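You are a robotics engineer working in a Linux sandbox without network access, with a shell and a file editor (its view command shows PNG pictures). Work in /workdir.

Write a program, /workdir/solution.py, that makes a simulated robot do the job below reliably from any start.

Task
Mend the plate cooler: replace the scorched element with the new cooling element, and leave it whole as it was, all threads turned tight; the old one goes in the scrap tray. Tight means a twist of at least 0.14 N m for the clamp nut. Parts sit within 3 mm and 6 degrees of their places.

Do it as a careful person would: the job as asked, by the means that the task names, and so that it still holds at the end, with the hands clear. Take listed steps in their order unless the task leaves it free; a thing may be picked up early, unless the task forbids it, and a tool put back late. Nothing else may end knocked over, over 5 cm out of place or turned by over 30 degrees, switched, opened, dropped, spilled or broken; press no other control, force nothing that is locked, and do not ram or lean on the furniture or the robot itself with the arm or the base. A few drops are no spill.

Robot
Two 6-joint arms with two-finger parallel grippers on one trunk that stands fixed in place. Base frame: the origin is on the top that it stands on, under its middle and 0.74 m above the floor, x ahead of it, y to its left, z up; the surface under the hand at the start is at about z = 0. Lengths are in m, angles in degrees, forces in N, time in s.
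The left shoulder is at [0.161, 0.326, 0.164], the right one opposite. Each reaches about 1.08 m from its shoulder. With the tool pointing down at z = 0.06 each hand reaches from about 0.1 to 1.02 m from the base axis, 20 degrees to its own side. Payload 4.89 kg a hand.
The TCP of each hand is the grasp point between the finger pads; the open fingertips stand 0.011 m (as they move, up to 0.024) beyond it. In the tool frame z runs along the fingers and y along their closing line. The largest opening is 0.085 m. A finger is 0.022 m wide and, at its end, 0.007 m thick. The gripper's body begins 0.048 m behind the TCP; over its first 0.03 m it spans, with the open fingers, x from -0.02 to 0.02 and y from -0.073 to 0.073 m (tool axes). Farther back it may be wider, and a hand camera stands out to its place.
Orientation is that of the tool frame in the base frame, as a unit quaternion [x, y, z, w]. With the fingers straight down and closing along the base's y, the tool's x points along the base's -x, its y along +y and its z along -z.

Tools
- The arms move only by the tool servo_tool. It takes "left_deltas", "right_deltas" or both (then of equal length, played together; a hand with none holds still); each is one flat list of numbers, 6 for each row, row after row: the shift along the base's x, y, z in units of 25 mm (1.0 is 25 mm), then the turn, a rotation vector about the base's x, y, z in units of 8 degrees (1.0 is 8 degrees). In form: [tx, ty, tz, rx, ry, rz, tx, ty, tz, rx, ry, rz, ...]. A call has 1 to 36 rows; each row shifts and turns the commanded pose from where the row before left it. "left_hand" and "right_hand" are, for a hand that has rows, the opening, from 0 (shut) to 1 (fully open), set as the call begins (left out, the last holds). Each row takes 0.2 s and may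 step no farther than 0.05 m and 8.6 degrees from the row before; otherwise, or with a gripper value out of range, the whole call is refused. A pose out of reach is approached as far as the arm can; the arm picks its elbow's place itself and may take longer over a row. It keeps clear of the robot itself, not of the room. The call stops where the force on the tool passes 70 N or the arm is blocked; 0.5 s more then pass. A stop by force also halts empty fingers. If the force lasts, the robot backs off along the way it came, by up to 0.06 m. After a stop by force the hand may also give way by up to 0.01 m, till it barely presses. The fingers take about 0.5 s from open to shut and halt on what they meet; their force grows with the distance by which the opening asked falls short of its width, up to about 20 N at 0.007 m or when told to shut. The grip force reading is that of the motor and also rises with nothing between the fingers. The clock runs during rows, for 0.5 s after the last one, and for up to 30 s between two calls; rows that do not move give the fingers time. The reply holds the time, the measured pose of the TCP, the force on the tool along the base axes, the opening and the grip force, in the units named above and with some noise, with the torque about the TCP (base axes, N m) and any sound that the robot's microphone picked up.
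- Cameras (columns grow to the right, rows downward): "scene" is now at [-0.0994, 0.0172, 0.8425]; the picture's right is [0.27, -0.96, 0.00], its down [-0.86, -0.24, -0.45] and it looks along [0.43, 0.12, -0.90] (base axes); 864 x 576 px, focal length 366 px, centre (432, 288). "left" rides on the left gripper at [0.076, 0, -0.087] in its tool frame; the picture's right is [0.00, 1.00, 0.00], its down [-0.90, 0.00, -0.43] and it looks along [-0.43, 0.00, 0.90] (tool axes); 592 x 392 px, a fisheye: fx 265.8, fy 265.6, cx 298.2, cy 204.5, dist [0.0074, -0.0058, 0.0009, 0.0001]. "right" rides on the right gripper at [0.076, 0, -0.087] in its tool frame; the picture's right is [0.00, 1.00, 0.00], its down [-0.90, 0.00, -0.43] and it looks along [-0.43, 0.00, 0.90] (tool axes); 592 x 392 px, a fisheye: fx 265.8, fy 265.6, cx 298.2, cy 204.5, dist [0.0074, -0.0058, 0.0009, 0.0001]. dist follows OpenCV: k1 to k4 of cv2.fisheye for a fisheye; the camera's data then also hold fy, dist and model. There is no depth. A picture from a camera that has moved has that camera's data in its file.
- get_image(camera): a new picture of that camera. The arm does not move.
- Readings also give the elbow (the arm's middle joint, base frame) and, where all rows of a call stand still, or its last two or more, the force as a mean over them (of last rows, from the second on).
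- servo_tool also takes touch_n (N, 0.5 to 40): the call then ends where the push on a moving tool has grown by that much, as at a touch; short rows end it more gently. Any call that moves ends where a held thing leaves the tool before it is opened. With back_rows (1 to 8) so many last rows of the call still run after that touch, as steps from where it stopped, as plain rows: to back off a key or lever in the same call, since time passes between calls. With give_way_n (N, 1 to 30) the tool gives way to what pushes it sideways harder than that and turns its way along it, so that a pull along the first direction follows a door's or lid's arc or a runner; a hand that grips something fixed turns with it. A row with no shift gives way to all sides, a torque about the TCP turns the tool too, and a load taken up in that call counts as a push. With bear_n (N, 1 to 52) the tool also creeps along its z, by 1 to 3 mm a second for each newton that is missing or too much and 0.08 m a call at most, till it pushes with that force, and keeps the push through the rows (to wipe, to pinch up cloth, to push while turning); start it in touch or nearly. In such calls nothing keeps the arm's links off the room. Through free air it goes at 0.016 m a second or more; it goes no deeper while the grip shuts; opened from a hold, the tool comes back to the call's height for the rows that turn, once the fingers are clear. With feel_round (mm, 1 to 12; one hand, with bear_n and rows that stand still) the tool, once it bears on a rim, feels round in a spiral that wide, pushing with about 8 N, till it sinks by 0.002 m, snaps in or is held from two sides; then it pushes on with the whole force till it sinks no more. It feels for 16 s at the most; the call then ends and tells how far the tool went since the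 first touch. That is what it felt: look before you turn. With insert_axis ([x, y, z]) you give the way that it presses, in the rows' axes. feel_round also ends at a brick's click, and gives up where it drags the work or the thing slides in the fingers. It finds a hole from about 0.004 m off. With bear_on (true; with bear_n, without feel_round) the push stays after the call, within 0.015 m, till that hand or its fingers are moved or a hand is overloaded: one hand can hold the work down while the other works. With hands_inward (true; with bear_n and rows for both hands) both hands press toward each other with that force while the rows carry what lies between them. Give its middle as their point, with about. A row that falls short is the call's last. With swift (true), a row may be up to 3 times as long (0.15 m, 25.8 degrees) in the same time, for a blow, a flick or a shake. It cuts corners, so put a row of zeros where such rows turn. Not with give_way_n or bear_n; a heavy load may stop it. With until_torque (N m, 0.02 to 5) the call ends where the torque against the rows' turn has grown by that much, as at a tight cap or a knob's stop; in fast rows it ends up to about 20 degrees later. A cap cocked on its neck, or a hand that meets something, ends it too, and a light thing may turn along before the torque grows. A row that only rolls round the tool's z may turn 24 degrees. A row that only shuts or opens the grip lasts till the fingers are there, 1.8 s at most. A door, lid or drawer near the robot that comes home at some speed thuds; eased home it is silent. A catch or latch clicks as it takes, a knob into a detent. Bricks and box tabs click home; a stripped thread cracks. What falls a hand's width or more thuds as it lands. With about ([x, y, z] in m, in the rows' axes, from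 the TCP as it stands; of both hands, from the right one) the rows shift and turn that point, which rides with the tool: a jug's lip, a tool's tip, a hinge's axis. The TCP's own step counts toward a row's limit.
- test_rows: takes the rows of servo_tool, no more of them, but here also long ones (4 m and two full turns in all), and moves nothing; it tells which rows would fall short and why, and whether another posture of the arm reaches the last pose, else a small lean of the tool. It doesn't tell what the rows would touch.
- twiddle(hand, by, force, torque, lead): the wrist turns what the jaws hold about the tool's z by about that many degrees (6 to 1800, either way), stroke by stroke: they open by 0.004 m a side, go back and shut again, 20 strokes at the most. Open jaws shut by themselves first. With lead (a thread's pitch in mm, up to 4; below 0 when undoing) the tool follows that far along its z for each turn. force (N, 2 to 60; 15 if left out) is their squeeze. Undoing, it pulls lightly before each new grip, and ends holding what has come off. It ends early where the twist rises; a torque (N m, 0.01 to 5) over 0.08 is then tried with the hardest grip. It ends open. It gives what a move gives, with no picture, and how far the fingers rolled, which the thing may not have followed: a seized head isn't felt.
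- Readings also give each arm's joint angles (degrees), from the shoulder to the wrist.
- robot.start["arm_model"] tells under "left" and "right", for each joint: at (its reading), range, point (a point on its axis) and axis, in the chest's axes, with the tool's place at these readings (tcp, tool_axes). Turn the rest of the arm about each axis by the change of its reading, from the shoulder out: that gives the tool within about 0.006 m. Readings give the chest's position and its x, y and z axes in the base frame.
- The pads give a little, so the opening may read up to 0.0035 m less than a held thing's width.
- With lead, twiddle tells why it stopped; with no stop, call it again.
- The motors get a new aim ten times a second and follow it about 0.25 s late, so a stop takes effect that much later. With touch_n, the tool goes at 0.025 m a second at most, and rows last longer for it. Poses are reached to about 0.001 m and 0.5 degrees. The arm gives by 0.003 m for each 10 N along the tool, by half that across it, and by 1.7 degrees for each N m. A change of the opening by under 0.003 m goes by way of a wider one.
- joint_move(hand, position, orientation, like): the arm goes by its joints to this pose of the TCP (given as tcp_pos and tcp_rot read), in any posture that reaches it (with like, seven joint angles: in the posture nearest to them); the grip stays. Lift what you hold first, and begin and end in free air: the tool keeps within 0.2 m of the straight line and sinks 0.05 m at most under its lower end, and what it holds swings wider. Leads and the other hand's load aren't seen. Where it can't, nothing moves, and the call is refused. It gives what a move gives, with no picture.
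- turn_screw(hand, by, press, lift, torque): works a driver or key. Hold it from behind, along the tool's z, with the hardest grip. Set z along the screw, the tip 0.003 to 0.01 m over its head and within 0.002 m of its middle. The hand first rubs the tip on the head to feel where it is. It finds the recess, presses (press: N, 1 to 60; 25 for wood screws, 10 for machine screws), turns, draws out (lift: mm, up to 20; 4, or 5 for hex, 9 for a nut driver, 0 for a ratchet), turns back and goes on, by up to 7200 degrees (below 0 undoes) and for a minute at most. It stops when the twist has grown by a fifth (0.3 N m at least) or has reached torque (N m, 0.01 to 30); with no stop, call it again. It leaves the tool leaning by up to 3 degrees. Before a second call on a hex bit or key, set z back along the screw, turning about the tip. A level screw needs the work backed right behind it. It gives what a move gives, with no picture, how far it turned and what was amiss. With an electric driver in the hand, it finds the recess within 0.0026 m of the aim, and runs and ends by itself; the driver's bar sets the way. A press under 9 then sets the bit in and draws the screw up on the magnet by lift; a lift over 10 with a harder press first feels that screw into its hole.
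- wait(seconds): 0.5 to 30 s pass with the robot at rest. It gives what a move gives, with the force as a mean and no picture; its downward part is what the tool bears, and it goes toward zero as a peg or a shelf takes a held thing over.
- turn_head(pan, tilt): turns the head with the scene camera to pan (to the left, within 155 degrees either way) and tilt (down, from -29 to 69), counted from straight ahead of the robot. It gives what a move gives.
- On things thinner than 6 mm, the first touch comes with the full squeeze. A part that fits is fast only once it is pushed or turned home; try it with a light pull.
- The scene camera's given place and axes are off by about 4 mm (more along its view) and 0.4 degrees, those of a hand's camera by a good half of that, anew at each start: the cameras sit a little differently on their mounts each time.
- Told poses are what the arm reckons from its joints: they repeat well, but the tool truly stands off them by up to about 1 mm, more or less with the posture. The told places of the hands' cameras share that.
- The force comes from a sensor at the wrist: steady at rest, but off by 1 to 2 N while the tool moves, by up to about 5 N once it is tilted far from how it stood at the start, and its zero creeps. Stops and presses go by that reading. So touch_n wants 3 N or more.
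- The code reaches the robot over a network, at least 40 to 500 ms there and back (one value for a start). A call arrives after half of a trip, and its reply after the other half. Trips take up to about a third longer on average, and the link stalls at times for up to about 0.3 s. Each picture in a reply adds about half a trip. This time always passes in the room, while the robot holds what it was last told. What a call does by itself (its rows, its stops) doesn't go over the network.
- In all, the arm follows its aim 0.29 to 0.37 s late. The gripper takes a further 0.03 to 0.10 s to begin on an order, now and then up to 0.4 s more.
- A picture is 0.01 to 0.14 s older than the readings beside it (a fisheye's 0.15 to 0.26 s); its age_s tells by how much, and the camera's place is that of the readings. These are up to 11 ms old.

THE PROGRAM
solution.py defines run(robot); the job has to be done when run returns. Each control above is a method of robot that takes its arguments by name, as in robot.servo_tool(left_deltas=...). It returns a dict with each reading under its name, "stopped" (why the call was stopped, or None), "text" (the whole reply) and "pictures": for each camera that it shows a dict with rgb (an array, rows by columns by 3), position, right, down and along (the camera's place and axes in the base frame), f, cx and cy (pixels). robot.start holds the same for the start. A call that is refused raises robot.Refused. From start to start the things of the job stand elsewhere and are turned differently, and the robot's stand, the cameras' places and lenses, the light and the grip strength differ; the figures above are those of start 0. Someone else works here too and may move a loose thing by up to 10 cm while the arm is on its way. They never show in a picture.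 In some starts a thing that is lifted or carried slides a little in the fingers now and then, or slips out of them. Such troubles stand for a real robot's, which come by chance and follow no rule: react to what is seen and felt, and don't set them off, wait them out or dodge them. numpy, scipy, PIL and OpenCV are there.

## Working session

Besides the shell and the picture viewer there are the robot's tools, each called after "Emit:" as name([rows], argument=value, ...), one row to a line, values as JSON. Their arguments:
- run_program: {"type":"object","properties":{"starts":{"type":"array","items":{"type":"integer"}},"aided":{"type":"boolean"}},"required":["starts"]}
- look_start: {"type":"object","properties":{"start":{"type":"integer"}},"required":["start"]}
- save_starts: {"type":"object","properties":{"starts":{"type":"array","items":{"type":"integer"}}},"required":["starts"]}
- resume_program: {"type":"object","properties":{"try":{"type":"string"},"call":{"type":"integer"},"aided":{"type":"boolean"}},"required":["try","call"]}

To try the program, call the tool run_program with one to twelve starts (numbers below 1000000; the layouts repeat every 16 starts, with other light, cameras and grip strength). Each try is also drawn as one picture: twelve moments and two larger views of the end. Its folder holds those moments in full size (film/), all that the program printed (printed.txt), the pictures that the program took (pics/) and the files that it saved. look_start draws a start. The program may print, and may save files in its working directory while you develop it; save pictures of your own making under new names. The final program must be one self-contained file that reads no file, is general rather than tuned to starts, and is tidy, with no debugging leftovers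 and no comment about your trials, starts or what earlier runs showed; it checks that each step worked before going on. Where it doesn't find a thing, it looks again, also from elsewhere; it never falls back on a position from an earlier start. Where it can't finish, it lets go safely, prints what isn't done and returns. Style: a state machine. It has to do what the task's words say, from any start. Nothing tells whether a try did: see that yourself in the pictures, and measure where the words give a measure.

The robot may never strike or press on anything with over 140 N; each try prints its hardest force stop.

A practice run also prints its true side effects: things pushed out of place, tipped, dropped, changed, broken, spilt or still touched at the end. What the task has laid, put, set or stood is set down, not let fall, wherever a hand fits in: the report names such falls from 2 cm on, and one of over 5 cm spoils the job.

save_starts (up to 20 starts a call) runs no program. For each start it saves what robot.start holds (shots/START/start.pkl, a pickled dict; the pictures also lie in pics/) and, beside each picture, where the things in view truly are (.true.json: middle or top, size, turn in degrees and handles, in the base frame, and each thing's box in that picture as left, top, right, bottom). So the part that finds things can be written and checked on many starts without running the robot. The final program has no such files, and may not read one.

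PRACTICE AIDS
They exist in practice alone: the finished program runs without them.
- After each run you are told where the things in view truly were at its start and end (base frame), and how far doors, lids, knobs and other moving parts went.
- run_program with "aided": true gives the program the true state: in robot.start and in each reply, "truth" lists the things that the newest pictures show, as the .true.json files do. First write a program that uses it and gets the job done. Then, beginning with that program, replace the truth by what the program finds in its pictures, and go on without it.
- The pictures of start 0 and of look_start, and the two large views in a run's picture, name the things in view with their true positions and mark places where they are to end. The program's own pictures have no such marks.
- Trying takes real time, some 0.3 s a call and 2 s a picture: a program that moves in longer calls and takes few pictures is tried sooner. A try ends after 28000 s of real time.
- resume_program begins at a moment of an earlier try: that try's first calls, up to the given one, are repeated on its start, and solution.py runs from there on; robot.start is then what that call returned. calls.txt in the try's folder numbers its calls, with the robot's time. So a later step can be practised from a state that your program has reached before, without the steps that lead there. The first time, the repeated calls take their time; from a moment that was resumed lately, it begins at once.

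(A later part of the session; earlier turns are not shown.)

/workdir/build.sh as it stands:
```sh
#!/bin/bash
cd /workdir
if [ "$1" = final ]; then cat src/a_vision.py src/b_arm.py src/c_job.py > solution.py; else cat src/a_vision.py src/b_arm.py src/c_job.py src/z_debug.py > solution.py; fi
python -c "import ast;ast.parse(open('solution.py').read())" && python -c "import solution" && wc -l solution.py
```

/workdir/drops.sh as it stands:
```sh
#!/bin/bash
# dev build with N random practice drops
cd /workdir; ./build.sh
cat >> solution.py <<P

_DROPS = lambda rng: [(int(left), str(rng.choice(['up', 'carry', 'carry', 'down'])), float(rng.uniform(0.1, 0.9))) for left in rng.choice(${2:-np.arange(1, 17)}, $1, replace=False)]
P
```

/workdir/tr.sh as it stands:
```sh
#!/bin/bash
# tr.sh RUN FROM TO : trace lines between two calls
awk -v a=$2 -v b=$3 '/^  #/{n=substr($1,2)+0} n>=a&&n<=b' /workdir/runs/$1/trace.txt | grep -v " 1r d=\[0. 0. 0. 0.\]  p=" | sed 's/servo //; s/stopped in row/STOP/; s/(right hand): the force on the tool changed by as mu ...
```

Emit:
run_program(starts=[42,33], aided=true)

```text
start 42: the program ran to its end; ended at 1016 s after 586 calls; force stops 0; side effects: none; picture: runs/016_start42/film.png
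truly, at the start (base frame, m): cooling element middle [0.265, 0.36, 0.022], turned -90.0 degrees; heat sink middle [0.3, 0.17, 0.053], turned -90.0 degrees; square fan middle [0.3, 0.17, 0.075], turned -90.0 degrees; filter guard middle [0.3, 0.17, 0.09], turned -90.0 degrees; stud collar middle [0.325, 0.195, 0.1], turned -90.0 degrees; stud collar middle [0.275, 0.145, 0.1], turned -90.0 degrees; clamp nut middle [0.325, 0.195, 0.113], turned -90.0 degrees; clamp nut middle [0.275, 0.145, 0.113], turned -90.0 degrees; scrap tray top [0.27, -0.05, 0.015], turned 90.0 degrees; scrap tray middle [0.27, -0.05, 0.02], turned -90.0 degrees; cold plate middle [0.3, 0.17, 0.062], turned -90.0 degrees; cooler leaflet middle [0.615, 0.17, 0.133], turned -90.0 degrees; beige project board middle [0.34, 0.17, 0.01], turned -90.0 degrees; grey work sock middle [0.391, 0.701, 0.003], its own corners (two of the hem, then the upper outer ends) [[0.575, 0.649, 0.006], [0.391, 0.79, 0.001], [0.189, 0.693, 0.002], [0.227, 0.622, 0.005]], the middle of its top edge [0.413, 0.689, 0.002], 100% lying open
truly, at the end (base frame, m): cooling element middle [0.299, 0.169, 0.039], turned -91.0 degrees; heat sink middle [0.299, 0.17, 0.054], turned -90.0 degrees; square fan middle [0.3, 0.17, 0.075], turned -90.0 degrees; filter guard middle [0.3, 0.17, 0.09], turned -91.0 degrees; stud collar middle [0.324, 0.194, 0.1], turned -51.0 degrees; stud collar middle [0.274, 0.144, 0.1], turned -23.0 degrees; clamp nut middle [0.325, 0.194, 0.113], turned -116.0 degrees; clamp nut middle [0.274, 0.145, 0.113], turned 14.0 degrees; scorched element middle [0.271, -0.05, 0.017], turned -90.0 degrees; scrap tray top [0.27, -0.05, 0.015], turned 90.0 degrees; scrap tray middle [0.27, -0.05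, 0.02], turned -90.0 degrees; cold plate middle [0.3, 0.17, 0.062], turned -90.0 degrees; beige project board middle [0.34, 0.17, 0.01], turned -90.0 degrees; orange t-shirt middle [0.363, -0.357, 0.048], its own corners (two of the hem, then the upper outer ends) [[0.354, -0.263, 0.007], [0.382, -0.368, 0.006], [0.233, -0.277, 0.016], [0.422, -0.288, 0.005]], the middle of its top edge [0.33, -0.468, 0.009], 12% lying open; cooler leaflet middle [0.615, 0.17, 0.133], turned -90.0 degrees
[404] ~fingers did not meet the collar.
[585] The cooler is mended.
end t=1016 calls=586 real=1087

start 33: the program ran to its end; ended at 1023 s after 597 calls; force stops 0; side effects: none; picture: runs/016_start33/film.png
truly, at the start (base frame, m): cooling element middle [0.265, 0.36, 0.022], turned -90.0 degrees; heat sink middle [0.3, 0.17, 0.053], turned -90.0 degrees; square fan middle [0.3, 0.17, 0.075], turned -90.0 degrees; filter guard middle [0.3, 0.17, 0.09], turned -90.0 degrees; stud collar middle [0.325, 0.195, 0.1], turned -90.0 degrees; stud collar middle [0.275, 0.145, 0.1], turned -90.0 degrees; clamp nut middle [0.325, 0.195, 0.113], turned -90.0 degrees; clamp nut middle [0.275, 0.145, 0.113], turned -90.0 degrees; scrap tray top [0.166, 0.193, 0.013], turned 15.0 degrees; cooler leaflet middle [0.622, 0.192, 0.133], turned -90.0 degrees; beige project board middle [0.34, 0.17, 0.01], turned -90.0 degrees; cold plate middle [0.3, 0.17, 0.062], turned -90.0 degrees; grey work sock middle [0.391, 0.701, 0.003], its own corners (two of the hem, then the upper outer ends) [[0.575, 0.649, 0.006], [0.391, 0.79, 0.001], [0.189, 0.693, 0.002], [0.227, 0.622, 0.005]], the middle of its top edge [0.413, 0.689, 0.002], 100% lying open; scrap tray middle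 [0.165, 0.193, 0.017], turned -165.0 degrees
truly, at the end (base frame, m): cooling element middle [0.3, 0.17, 0.039], turned -90.0 degrees; heat sink middle [0.299, 0.17, 0.054], turned -90.0 degrees; square fan middle [0.299, 0.17, 0.075], turned -90.0 degrees; filter guard middle [0.3, 0.17, 0.09], turned -90.0 degrees; stud collar middle [0.325, 0.195, 0.1], turned -42.0 degrees; stud collar middle [0.274, 0.145, 0.1], turned -23.0 degrees; clamp nut middle [0.324, 0.195, 0.113], turned -86.0 degrees; clamp nut middle [0.275, 0.145, 0.113], turned -121.0 degrees; scorched element middle [0.167, 0.193, 0.015], turned -90.0 degrees; scrap tray top [0.166, 0.193, 0.013], turned 15.0 degrees; cold plate middle [0.3, 0.17, 0.062], turned -89.0 degrees; scrap tray middle [0.165, 0.193, 0.017], turned -165.0 degrees; beige project board middle [0.34, 0.17, 0.01], turned -90.0 degrees; cooler leaflet middle [0.622, 0.192, 0.133], turned -90.0 degrees
[376] ~fingers met something on their way round the guard.
[596] The cooler is mended.
end t=1023 calls=597 real=1138
```

```bash
cd /workdir && ./tr.sh 016_start42 392 440 220; echo ------; ./tr.sh 016_start33 366 410 220
```

```text
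 #392 t=613 3r d=[76. -0.1 0. 0. ] p=[374.2 169. 158.3] [0 0 0] F=[-0.4, 0.0, -0.1] Tz=0.03 w=0.0 g=17.6 
 #394 pic coolingelement:[299,170,39],-90.0,0 filterguard:[300,169,90],-90.0,0
 fit plate [298.51, 169.39, 11.4, -0.12, 0.0, -0.0] 1.00
PRINT guard: fitted
STATE pick_up collar left=4 call=394 real=676
 best_grasp [362.1, 295.5, 36.9, -0.0, 0.0, -0.0] pitch 0->0 snug True cost 0.0
 #395 t=616 5r d=[-12. 126.3 0. -0. ] {'h': 0.31} p=[361.2 295.5 157.6] [0 0 0] F=[-0.1, -0.2, -0.2] Tz=0.03 w=26.0 g=0.1 
 #396 t=617 3r d=[0.4 -0. -46.7 -0. ] p=[362.5 295.7 111.1] [0 0 0] F=[0.0, 0.2, 0.3] Tz=0.03 w=26.0 g=0.1 
 #398 pic 
 fit collar [362.91, 295.44, 11.4, -0.01, 0.0, -0.0] 1.00
 fit collar [362.91, 295.44, 11.4, -0.01, 0.0, -0.0] 1.00
 cover collar 0.70
 #399 t=620 4r d=[-0.3 -0.2 47.1 -0.1] p=[362.2 295.7 158.4] [0 0 0] F=[-0.1, 0.1, -0.4] Tz=0.01 w=26.0 g=0.0 
 #400 t=620 1r d=[0.8 -0.1 0. -0. ] {'h': 0.31} p=[363. 295.8 158.3] [0 0 0] F=[-0.2, -0.1, -0.1] Tz=0.02 w=26.0 g=0.0 
 #401 t=622 6r d=[-0. -0.1 -106.5 -0. ] p=[362.8 295.9 52.1] [0 0 0] F=[0.0, -0.3, 0.1] Tz=0.04 w=26.0 g=0.1 
 #402 t=624 4r d=[0. -0.2 -15.1 -0. ] {'touch_n': 6.0} p=[363. 295.9 37.4] [0 0 0] F=[-0.4, 0.2, 0.0] Tz=0.03 w=26.0 g=0.0 
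 #403 t=625 1r d=[0. 0. 0. 0.] {'h': 0.0} p=[363. 295.8 37.4] [0 0 0] F=[0.0, -0.1, 0.0] Tz=0.04 w=0.0 g=17.9 
 #404 t=626 1r d=[0. 0. 0. 0.] {'h': 0.31} p=[363. 295.8 37.4] [0 0 0] F=[-0.2, 0.2, -0.1] Tz=0.04 w=26.0 g=0.0 
PRINT Trying again: the fingers did not meet the collar.
STATE search collar left=4 call=404 real=686
 #405 t=629 10r d=[-0.1 -0.3 146.1 0.4] p=[362.8 295.5 183.5] [0 0 0] F=[-0.2, -0.3, -0.1] Tz=0.02 w=26.0 g=0.1 
 #406 t=630 3r d=[46. -0. 48. 0.] {'h': 0.0} p=[408.1 295.3 230.8] [0 0 0] F=[-0.2, -0.2, -0.1] Tz=0.02 w=0.0 g=17.5 
 #408 pic studcollar:[446,330,17],-48.0,0
 sightings collar [[446.4, 329.4, 16.9]]
 #409 t=633 4r d=[101.1 -36.7 -47.7 0. ] {'h': 0.0} p=[509.7 258.8 184. ] [0 0 0] F=[-0.6, 0.1, -0.1] Tz=0.03 w=0.0 g=17.8 
 #411 pic 
 #412 t=636 4r d=[-65.8 68.4 -0.3 -0. ] {'h': 0.0} p=[444. 327.3 183.3] [0 0 0] F=[-0.1, 0.1, -0.1] Tz=0.02 w=0.0 g=17.9 
 #414 pic 
 #415 t=638 1r d=[20.4 -10.9 0.1 0. ] {'h': 0.0} p=[464.7 315.8 183.1] [0 0 0] F=[-0.3, -0.1, -0.1] Tz=0.02 w=0.0 g=17.9 
 #417 pic 
 #418 t=640 2r d=[48.7 -28.7 0.2 -0. ] {'h': 0.0} p=[512.7 287.1 184. ] [0 0 0] F=[-0.5, 0.2, 0.3] Tz=0.03 w=0.0 g=18.0 
 #420 pic 
 locate collar line [447.4, 329.7, 14.4]..[405.9, 317.7, 124.4] r=0.022 -> [445.0, 329.2, 11.4, 0.0, 0.0, 0.0] mid [445.0, 329.2, 16.9] tilt 0
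STATE pick_up collar left=4 call=420 real=704
 best_grasp [445.0, 329.2, 36.9, 0.0, 0.0, 0.0] pitch 0->0 snug True cost 0.0
 #421 t=644 3r d=[-67.7 42. -0.3 -0.1] {'h': 0.31} p=[444.9 329.7 183.4] [0 0 0] F=[0.2, -0.2, 0.2] Tz=0.03 w=26.0 g=0.0 
 #422 t=646 4r d=[0. -0.2 -72. -0. ] p=[444.9 329.7 111.2] [0 0 0] F=[0.1, 0.1, 0.6] Tz=0.03 w=26.0 g=0.1 
 #424 pic 
 fit collar [445.26, 329.17, 11.4, 0.0, 0.0, 0.0] 1.00
 fit collar [445.26, 329.17, 11.4, 0.0, 0.0, 0.0] 1.00
 cover collar 0.83
 #425 t=648 5r d=[0.1 -0.3 72.1 -0.1] p=[445.3 329. 183.2] [0 0 0] F=[-0.3, 0.2, -0.2] Tz=0.01 w=26.0 g=0.1 
 #426 t=650 1r d=[0.1 0. 0.1 -0. ] {'h': 0.31} p=[445.3 329. 182.9] [0 0 0] F=[-0.1, 0.1, -0.3] Tz=0.02 w=26.0 g=0.1 
 #427 t=652 7r d=[-0. 0.1 -131.3 -0. ] p=[445.4 328.6 52.1] [0 0 0] F=[-0.2, -0.3, 0.0] Tz=0.04 w=26.0 g=0.2 
 #428 t=653 4r d=[-0.1 0.2 -15.1 -0. ] {'touch_n': 6.0} p=[444.8 329.6 36.5] [0 0 0] F=[0.0, -0.2, 0.2] Tz=0.03 w=26.0 g=0.0 
 #429 t=654 1r d=[0. 0. 0. 0.] {'h': 0.0} p=[444.8 329.6 36.7] [0 0 0] F=[0.0, -0.1, 0.8] Tz=0.03 w=12.8 g=21.8 
 #431 pic studcollar:[446,329,17],-48.0,1
STATE fit_on collar left=4 call=431 real=716
 #432 t=658 10r d=[0.2 -0.2 146.7 -0. ] p=[445. 329.4 183.6] [0 0 0] F=[0.0, 0.0, 0.1] Tz=0.0 w=12.8 g=22.1 
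 #433 t=660 7r d=[-122.2 -135.2 -0.1 0.2] p=[322.7 194.2 184. ] [0 0 0] F=[0.2, 0.0, 0.1] Tz=0.02 w=12.8 g=22.3 
 #434 t=662 2r d=[0.1 -0. -39.9 -0.1] p=[322.5 194.5 143.6] [0 0 0] F=[-0.4, 0.0, 0.3] Tz=0.03 w=12.8 g=22.1 
 #436 pic studcollar:[324,194,124],-48.0,0
 slide collar 0.15
 #437 t=666 9r d=[0.3 -0.2 -26.5 -0.1] {'touch_n': 4.0} p=[322.9 194.9 120. ] [0 0 0] F=[0.0, 0.0, 1.2] Tz=0.04 w=12.8 g=21.6 STOP 9 
 #438 t=667 1r d=[0. 0. 0. 0.] {'h': 0.3} p=[322.9 194.8 119.9] [0 0 0] F=[-0.2, 0.1, -0.1] Tz=0.02 w=26.0 g=0.1 
 #439 t=668 5r d=[0. -0.3 63.4 0.2] p=[322.2 193.5 183.6] [0 0 0] F=[0.1, 0.0, -0.1] Tz=0.01 w=26.0 g=0.1 
 #440 t=670 2r d=[51.7 -24.8 -0.1 -0.1] p=[374.4 169. 183.5] [0 0 0] F=[0.0, -0.1, 0.0] Tz=0.01 w=26.0 g=0.1 
------
 #366 t=562 5r d=[-0.1 -0. -12. -0. ] {'touch_n': 3.0} p=[299.6 170. 109.1] [0 0 0] F=[0.0, -0.5, 0.7] Tz=0.02 w=0.0 g=32.0 STOP 5 
 probe 0.3
 #367 t=564 4r d=[-0.1 -0. 49.1 -0. ] p=[299.3 169.8 158.3] [0 0 0] F=[0.6, 0.6, -0.2] Tz=0.01 w=0.0 g=31.1 
 #368 t=565 3r d=[76. 0.1 -0. -0. ] p=[375.5 169.3 158.1] [0 0 0] F=[-0.6, -0.5, -0.1] Tz=0.01 w=0.0 g=31.2 
 #370 pic heatsink:[301,170,54],-90.0,0 squarefan:[301,170,76],-90.0,0
 fit plate [298.93, 169.57, 11.2, 0.02, 0.0, 0.0] 1.00
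PRINT fan: fitted
STATE pick_up guard left=5 call=370 real=639
 best_grasp [400.9, 43.8, 31.7, 0.2, 0.0, 0.0] pitch 0->0 snug True cost 0.0
 #371 t=568 5r d=[25.6 -125.6 -0. -0. ] {'h': 0.84} p=[400.7 44.5 158.4] [0 0 0] F=[0.1, 0.1, 0.3] Tz=0.0 w=71.6 g=0.1 
 #373 pic 
 fit guard [399.81, 43.37, 11.2, -0.01, 0.0, -0.0] 0.93
 fit guard [399.81, 43.37, 11.2, -0.01, 0.0, -0.0] 0.93
 cover guard 0.96
 #374 t=570 1r d=[-1. -0.9 -0.1 -0.2] {'h': 0.84} p=[399.8 43.2 157.9] [0 0 0] F=[-1.0, -0.4, 0.0] Tz=0.0 w=71.6 g=0.1 
 #375 t=572 6r d=[0. 0.1 -113. -0.1] p=[399.6 43.3 45.1] [0 0 0] F=[0.0, 0.6, 0.4] Tz=0.02 w=71.6 g=0.0 
 #376 t=574 3r d=[0.1 0. -13.4 0.1] {'touch_n': 6.0} p=[399.9 43.8 35.4] [0 0 0] F=[-0.2, -0.9, 1.2] Tz=0.01 w=71.6 g=0.2 STOP 3 
PRINT Trying again: the fingers met something on their way round the guard.
STATE search guard left=5 call=376 real=647
 #377 t=576 10r d=[0. 0. 147.8 0. ] p=[399.5 43.7 183.3] [0 0 0] F=[-0.5, 0.1, 0.4] Tz=0.0 w=71.6 g=0.1 
 #378 t=578 3r d=[46.1 -0.1 48. 0.1] {'h': 0.0} p=[445.9 43.4 231.9] [0 0 0] F=[-0.4, -0.1, 0.4] Tz=0.0 w=0.0 g=33.1 
 #380 pic filterguard:[390,-14,16],-90.0,0
 sightings guard [[389.1, -14.0, 15.9], [386.9, 9.2, 15.9], [389.3, -14.5, 15.9], [283.1, 203.2, 15.9]]
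 #381 t=582 5r d=[8.9 -125.9 -48.4 0.1] {'h': 0.0} p=[454.9 -82.4 183.4] [0 0 0] F=[-0.1, -0.1, 0.2] Tz=0.01 w=0.0 g=33.3 
 #383 pic 
 #384 t=584 4r d=[-65.1 70. 0.1 -0.2] {'h': 0.0} p=[389.5 -12.4 182.4] [0 0 0] F=[0.0, -0.2, 0.4] Tz=0.02 w=0.0 g=33.0 
 #386 pic 
 #387 t=587 4r d=[65. 70. 0.4 0.1] {'h': 0.0} p=[454.2 57.5 183.1] [0 0 0] F=[0.2, 0.3, 0.1] Tz=0.03 w=0.0 g=33.1 
 #389 pic 
 #390 t=589 3r d=[30.3 -69.9 0. -0.2] {'h': 0.0} p=[485.3 -13.1 183.2] [0 0 0] F=[-0.1, -0.3, 0.2] Tz=0.02 w=0.0 g=32.7 
 #392 pic 
 locate guard line [389.2, -14.3, 14.2]..[382.4, 5.3, 124.2] r=0.022 -> [389.2, -14.0, 10.9, 0.1, 0.2, -0.1] mid [389.2, -14.0, 15.6] tilt 0
STATE pick_up guard left=5 call=392 real=674
 best_grasp [389.2, -14.0, 31.7, 0.1, 0.0, 0.0] pitch 0->0 snug True cost 0.0
 #393 t=600 4r d=[-95.7 -1.4 -0. 0.1] {'h': 0.84} p=[389.6 -13.5 184.1] [0 0 0] F=[0.0, -0.3, 1.0] Tz=0.01 w=72.4 g=0.1 
 #394 t=601 2r d=[-0.2 -0.2 -25.4 0.1] p=[389.3 -13.6 158.2] [0 0 0] F=[-0.1, -0.1, -0.1] Tz=0.03 w=72.4 g=0.1 
 #396 pic 
 fit guard [388.77, -14.02, 11.2, 0.1, 0.0, -0.0] 0.93
 fit guard [388.77, -14.02, 11.2, 0.1, 0.0, -0.0] 0.93
 cover guard 0.95
 #397 t=603 2r d=[-0. -0.2 25. 0.1] p=[388.9 -13.9 183.3] [0 0 0] F=[-0.7, -0.2, -0.1] Tz=0.0 w=72.4 g=0.0 
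 #398 t=604 1r d=[-0.3 -0.1 -0. -0.1] {'h': 0.84} p=[388.9 -13.9 183.1] [0 0 0] F=[-0.2, -0.4, 0.3] Tz=0.01 w=72.4 g=0.1 
 #399 t=606 7r d=[-0.1 -0.1 -138.1 -0.1] p=[388.6 -14.2 44.5] [0 0 0] F=[0.3, 0.3, 0.0] Tz=0.02 w=72.4 g=0.0 
 #400 t=607 3r d=[0.1 0.1 -13.2 0.1] {'touch_n': 6.0} p=[388.6 -14.2 31.4] [0 0 0] F=[0.1, -0.1, 0.6] Tz=0.02 w=72.4 g=0.0 
 #401 t=609 1r d=[0. 0. 0. 0.] {'h': 0.0} p=[388.6 -14.2 31.7] [0 0 0] F=[0.1, 0.2, 0.4] Tz=0.02 w=58.8 g=41.8 
 #403 pic 
STATE fit_on guard left=5 call=403 real=692
 #404 t=613 11r d=[0.1 0.1 151.6 0.1] p=[388.3 -14.5 184.2] [0 0 0] F=[0.3, -0.5, -0.9] Tz=0.01 w=58.8 g=42.0 
 #405 t=615 7r d=[-89.5 183.8 -0.4 0.1] p=[298.7 170.6 182.9] [0 0 0] F=[0.1, -0.2, 0.2] Tz=0.0 w=58.8 g=41.4 
 #406 t=616 3r d=[0.2 -0.4 -44.4 -0.1] p=[299.5 169.3 137.9] [0 0 0] F=[0.0, -0.7, 0.0] Tz=0.02 w=58.8 g=41.1 
 #408 pic filterguard:[301,169,122],-90.0,0
 slide guard 0.06
 #409 t=619 12r d=[-0.3 0.1 -35.6 -0.1] {'touch_n': 4.0} p=[298.7 169.6 132.2] [0 0 0] F=[-1.1, -0.1, -0.5] Tz=-0.03 w=58.8 g=41.3 STOP 4 
 #410 t=628 3r d=[0. 0. 0. 0.] {'bear_n': 6.0, 'feel_round': 3.0} p=[297.3 168.8 106.4] [0 0 0] F=[-0.1, 2.1, 0.7] Tz=-0.03 w=58.8 g=41.5 STOP 3 (right hand): it sank and bears again, or is held from two sides; the comma
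```

```bash
cd /workdir; top -bn1 | head -12; grep STATE runs/016_start42/trace.txt | awk '{printf "%s/%s %s %s; ", $2,$3,$(NF-1),$NF}'; grep -c " pic " runs/016_start42/trace.txt; echo; grep STATE runs/014_start30/trace.txt | awk '{printf "%s/%s %s %s; ", $2,$3,$(NF-1),$NF}' | cut -c1-1500
```

```text
top - 21:10:57 up  4:26,  0 users,  load average: 0.00, 0.01, 0.07
Tasks: 81 total, 1 running, 80 sleep, 0 d-sleep, 0 stopped, 0 zombie
%Cpu(s):  2.5 us,  0.0 sy,  0.0 ni, 97.5 id,  0.0 wa,  0.0 hi,  0.0 si,  0.0 st 
MiB Mem :   3984.7 total,   3582.6 free,    363.3 used,    266.0 buff/cache     
MiB Swap:      0.0 total,      0.0 free,      0.0 used.   3621.4 avail Mem 

  PID USER      PR  NI    VIRT    RES    SHR S  %CPU  %MEM     TIME+ COMMAND
    1 root      10 -10   65408  13488  10036 S   0.0   0.3   0:49.64 process_a+
    2 root      20   0       0      0      0 S   0.0   0.0   0:00.00 kthreadd
    3 root      20   0       0      0      0 S   0.0   0.0   0:00.00 pool_work+
    4 root       0 -20       0      0      0 I   0.0   0.0   0:00.00 kworker/R+
    5 root       0 -20       0      0      0 I   0.0   0.0   0:00.00 kworker/R+
make_room/clamp call=0 real=0; find_cooler/clamp call=1 real=4; calibrate/clamp call=9 real=18; survey/clamp call=46 real=64; unscrew/clamp call=70 real=89; lay_aside/clamp call=114 real=201; unscrew/clamp call=121 real=212; lay_aside/clamp call=169 real=328; lift_off/collar call=176 real=341; lay_aside/collar call=187 real=352; lift_off/collar call=194 real=359; lay_aside/collar call=205 real=370; lift_off/guard call=212 real=377; lay_aside/guard call=223 real=390; lift_off/fan call=230 real=403; lay_aside/fan call=241 real=420; lift_off/heat call=248 real=430; lay_aside/heat call=259 real=449; lift_off/scorched call=266 real=465; scrap/scorched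 call=280 real=492; pick_up/new call=291 real=511; fit_on/new call=304 real=530; pick_up/heat call=320 real=555; fit_on/heat call=329 real=566; pick_up/fan call=346 real=609; fit_on/fan call=355 real=619; pick_up/guard call=370 real=643; fit_on/guard call=379 real=654; pick_up/collar call=394 real=676; search/collar call=404 real=686; pick_up/collar call=420 real=704; fit_on/collar call=431 real=716; pick_up/collar call=443 real=734; fit_on/collar call=454 real=747; pick_up/clamp call=465 real=765; start_nut/clamp call=476 real=774; run_down/clamp call=486 real=796; pick_up/clamp call=519 real=896; start_nut/clamp call=530 real=904; run_down/clamp call=540 real=927; inspect/left=0 call=569 real=1053; withdraw/left=0 call=585 real=1086; 88
grep: runs/014_start30/trace.txt: No such file or directory
```

```bash
cd /workdir && ./drops.sh 2
```

```text
1603 solution.py
```

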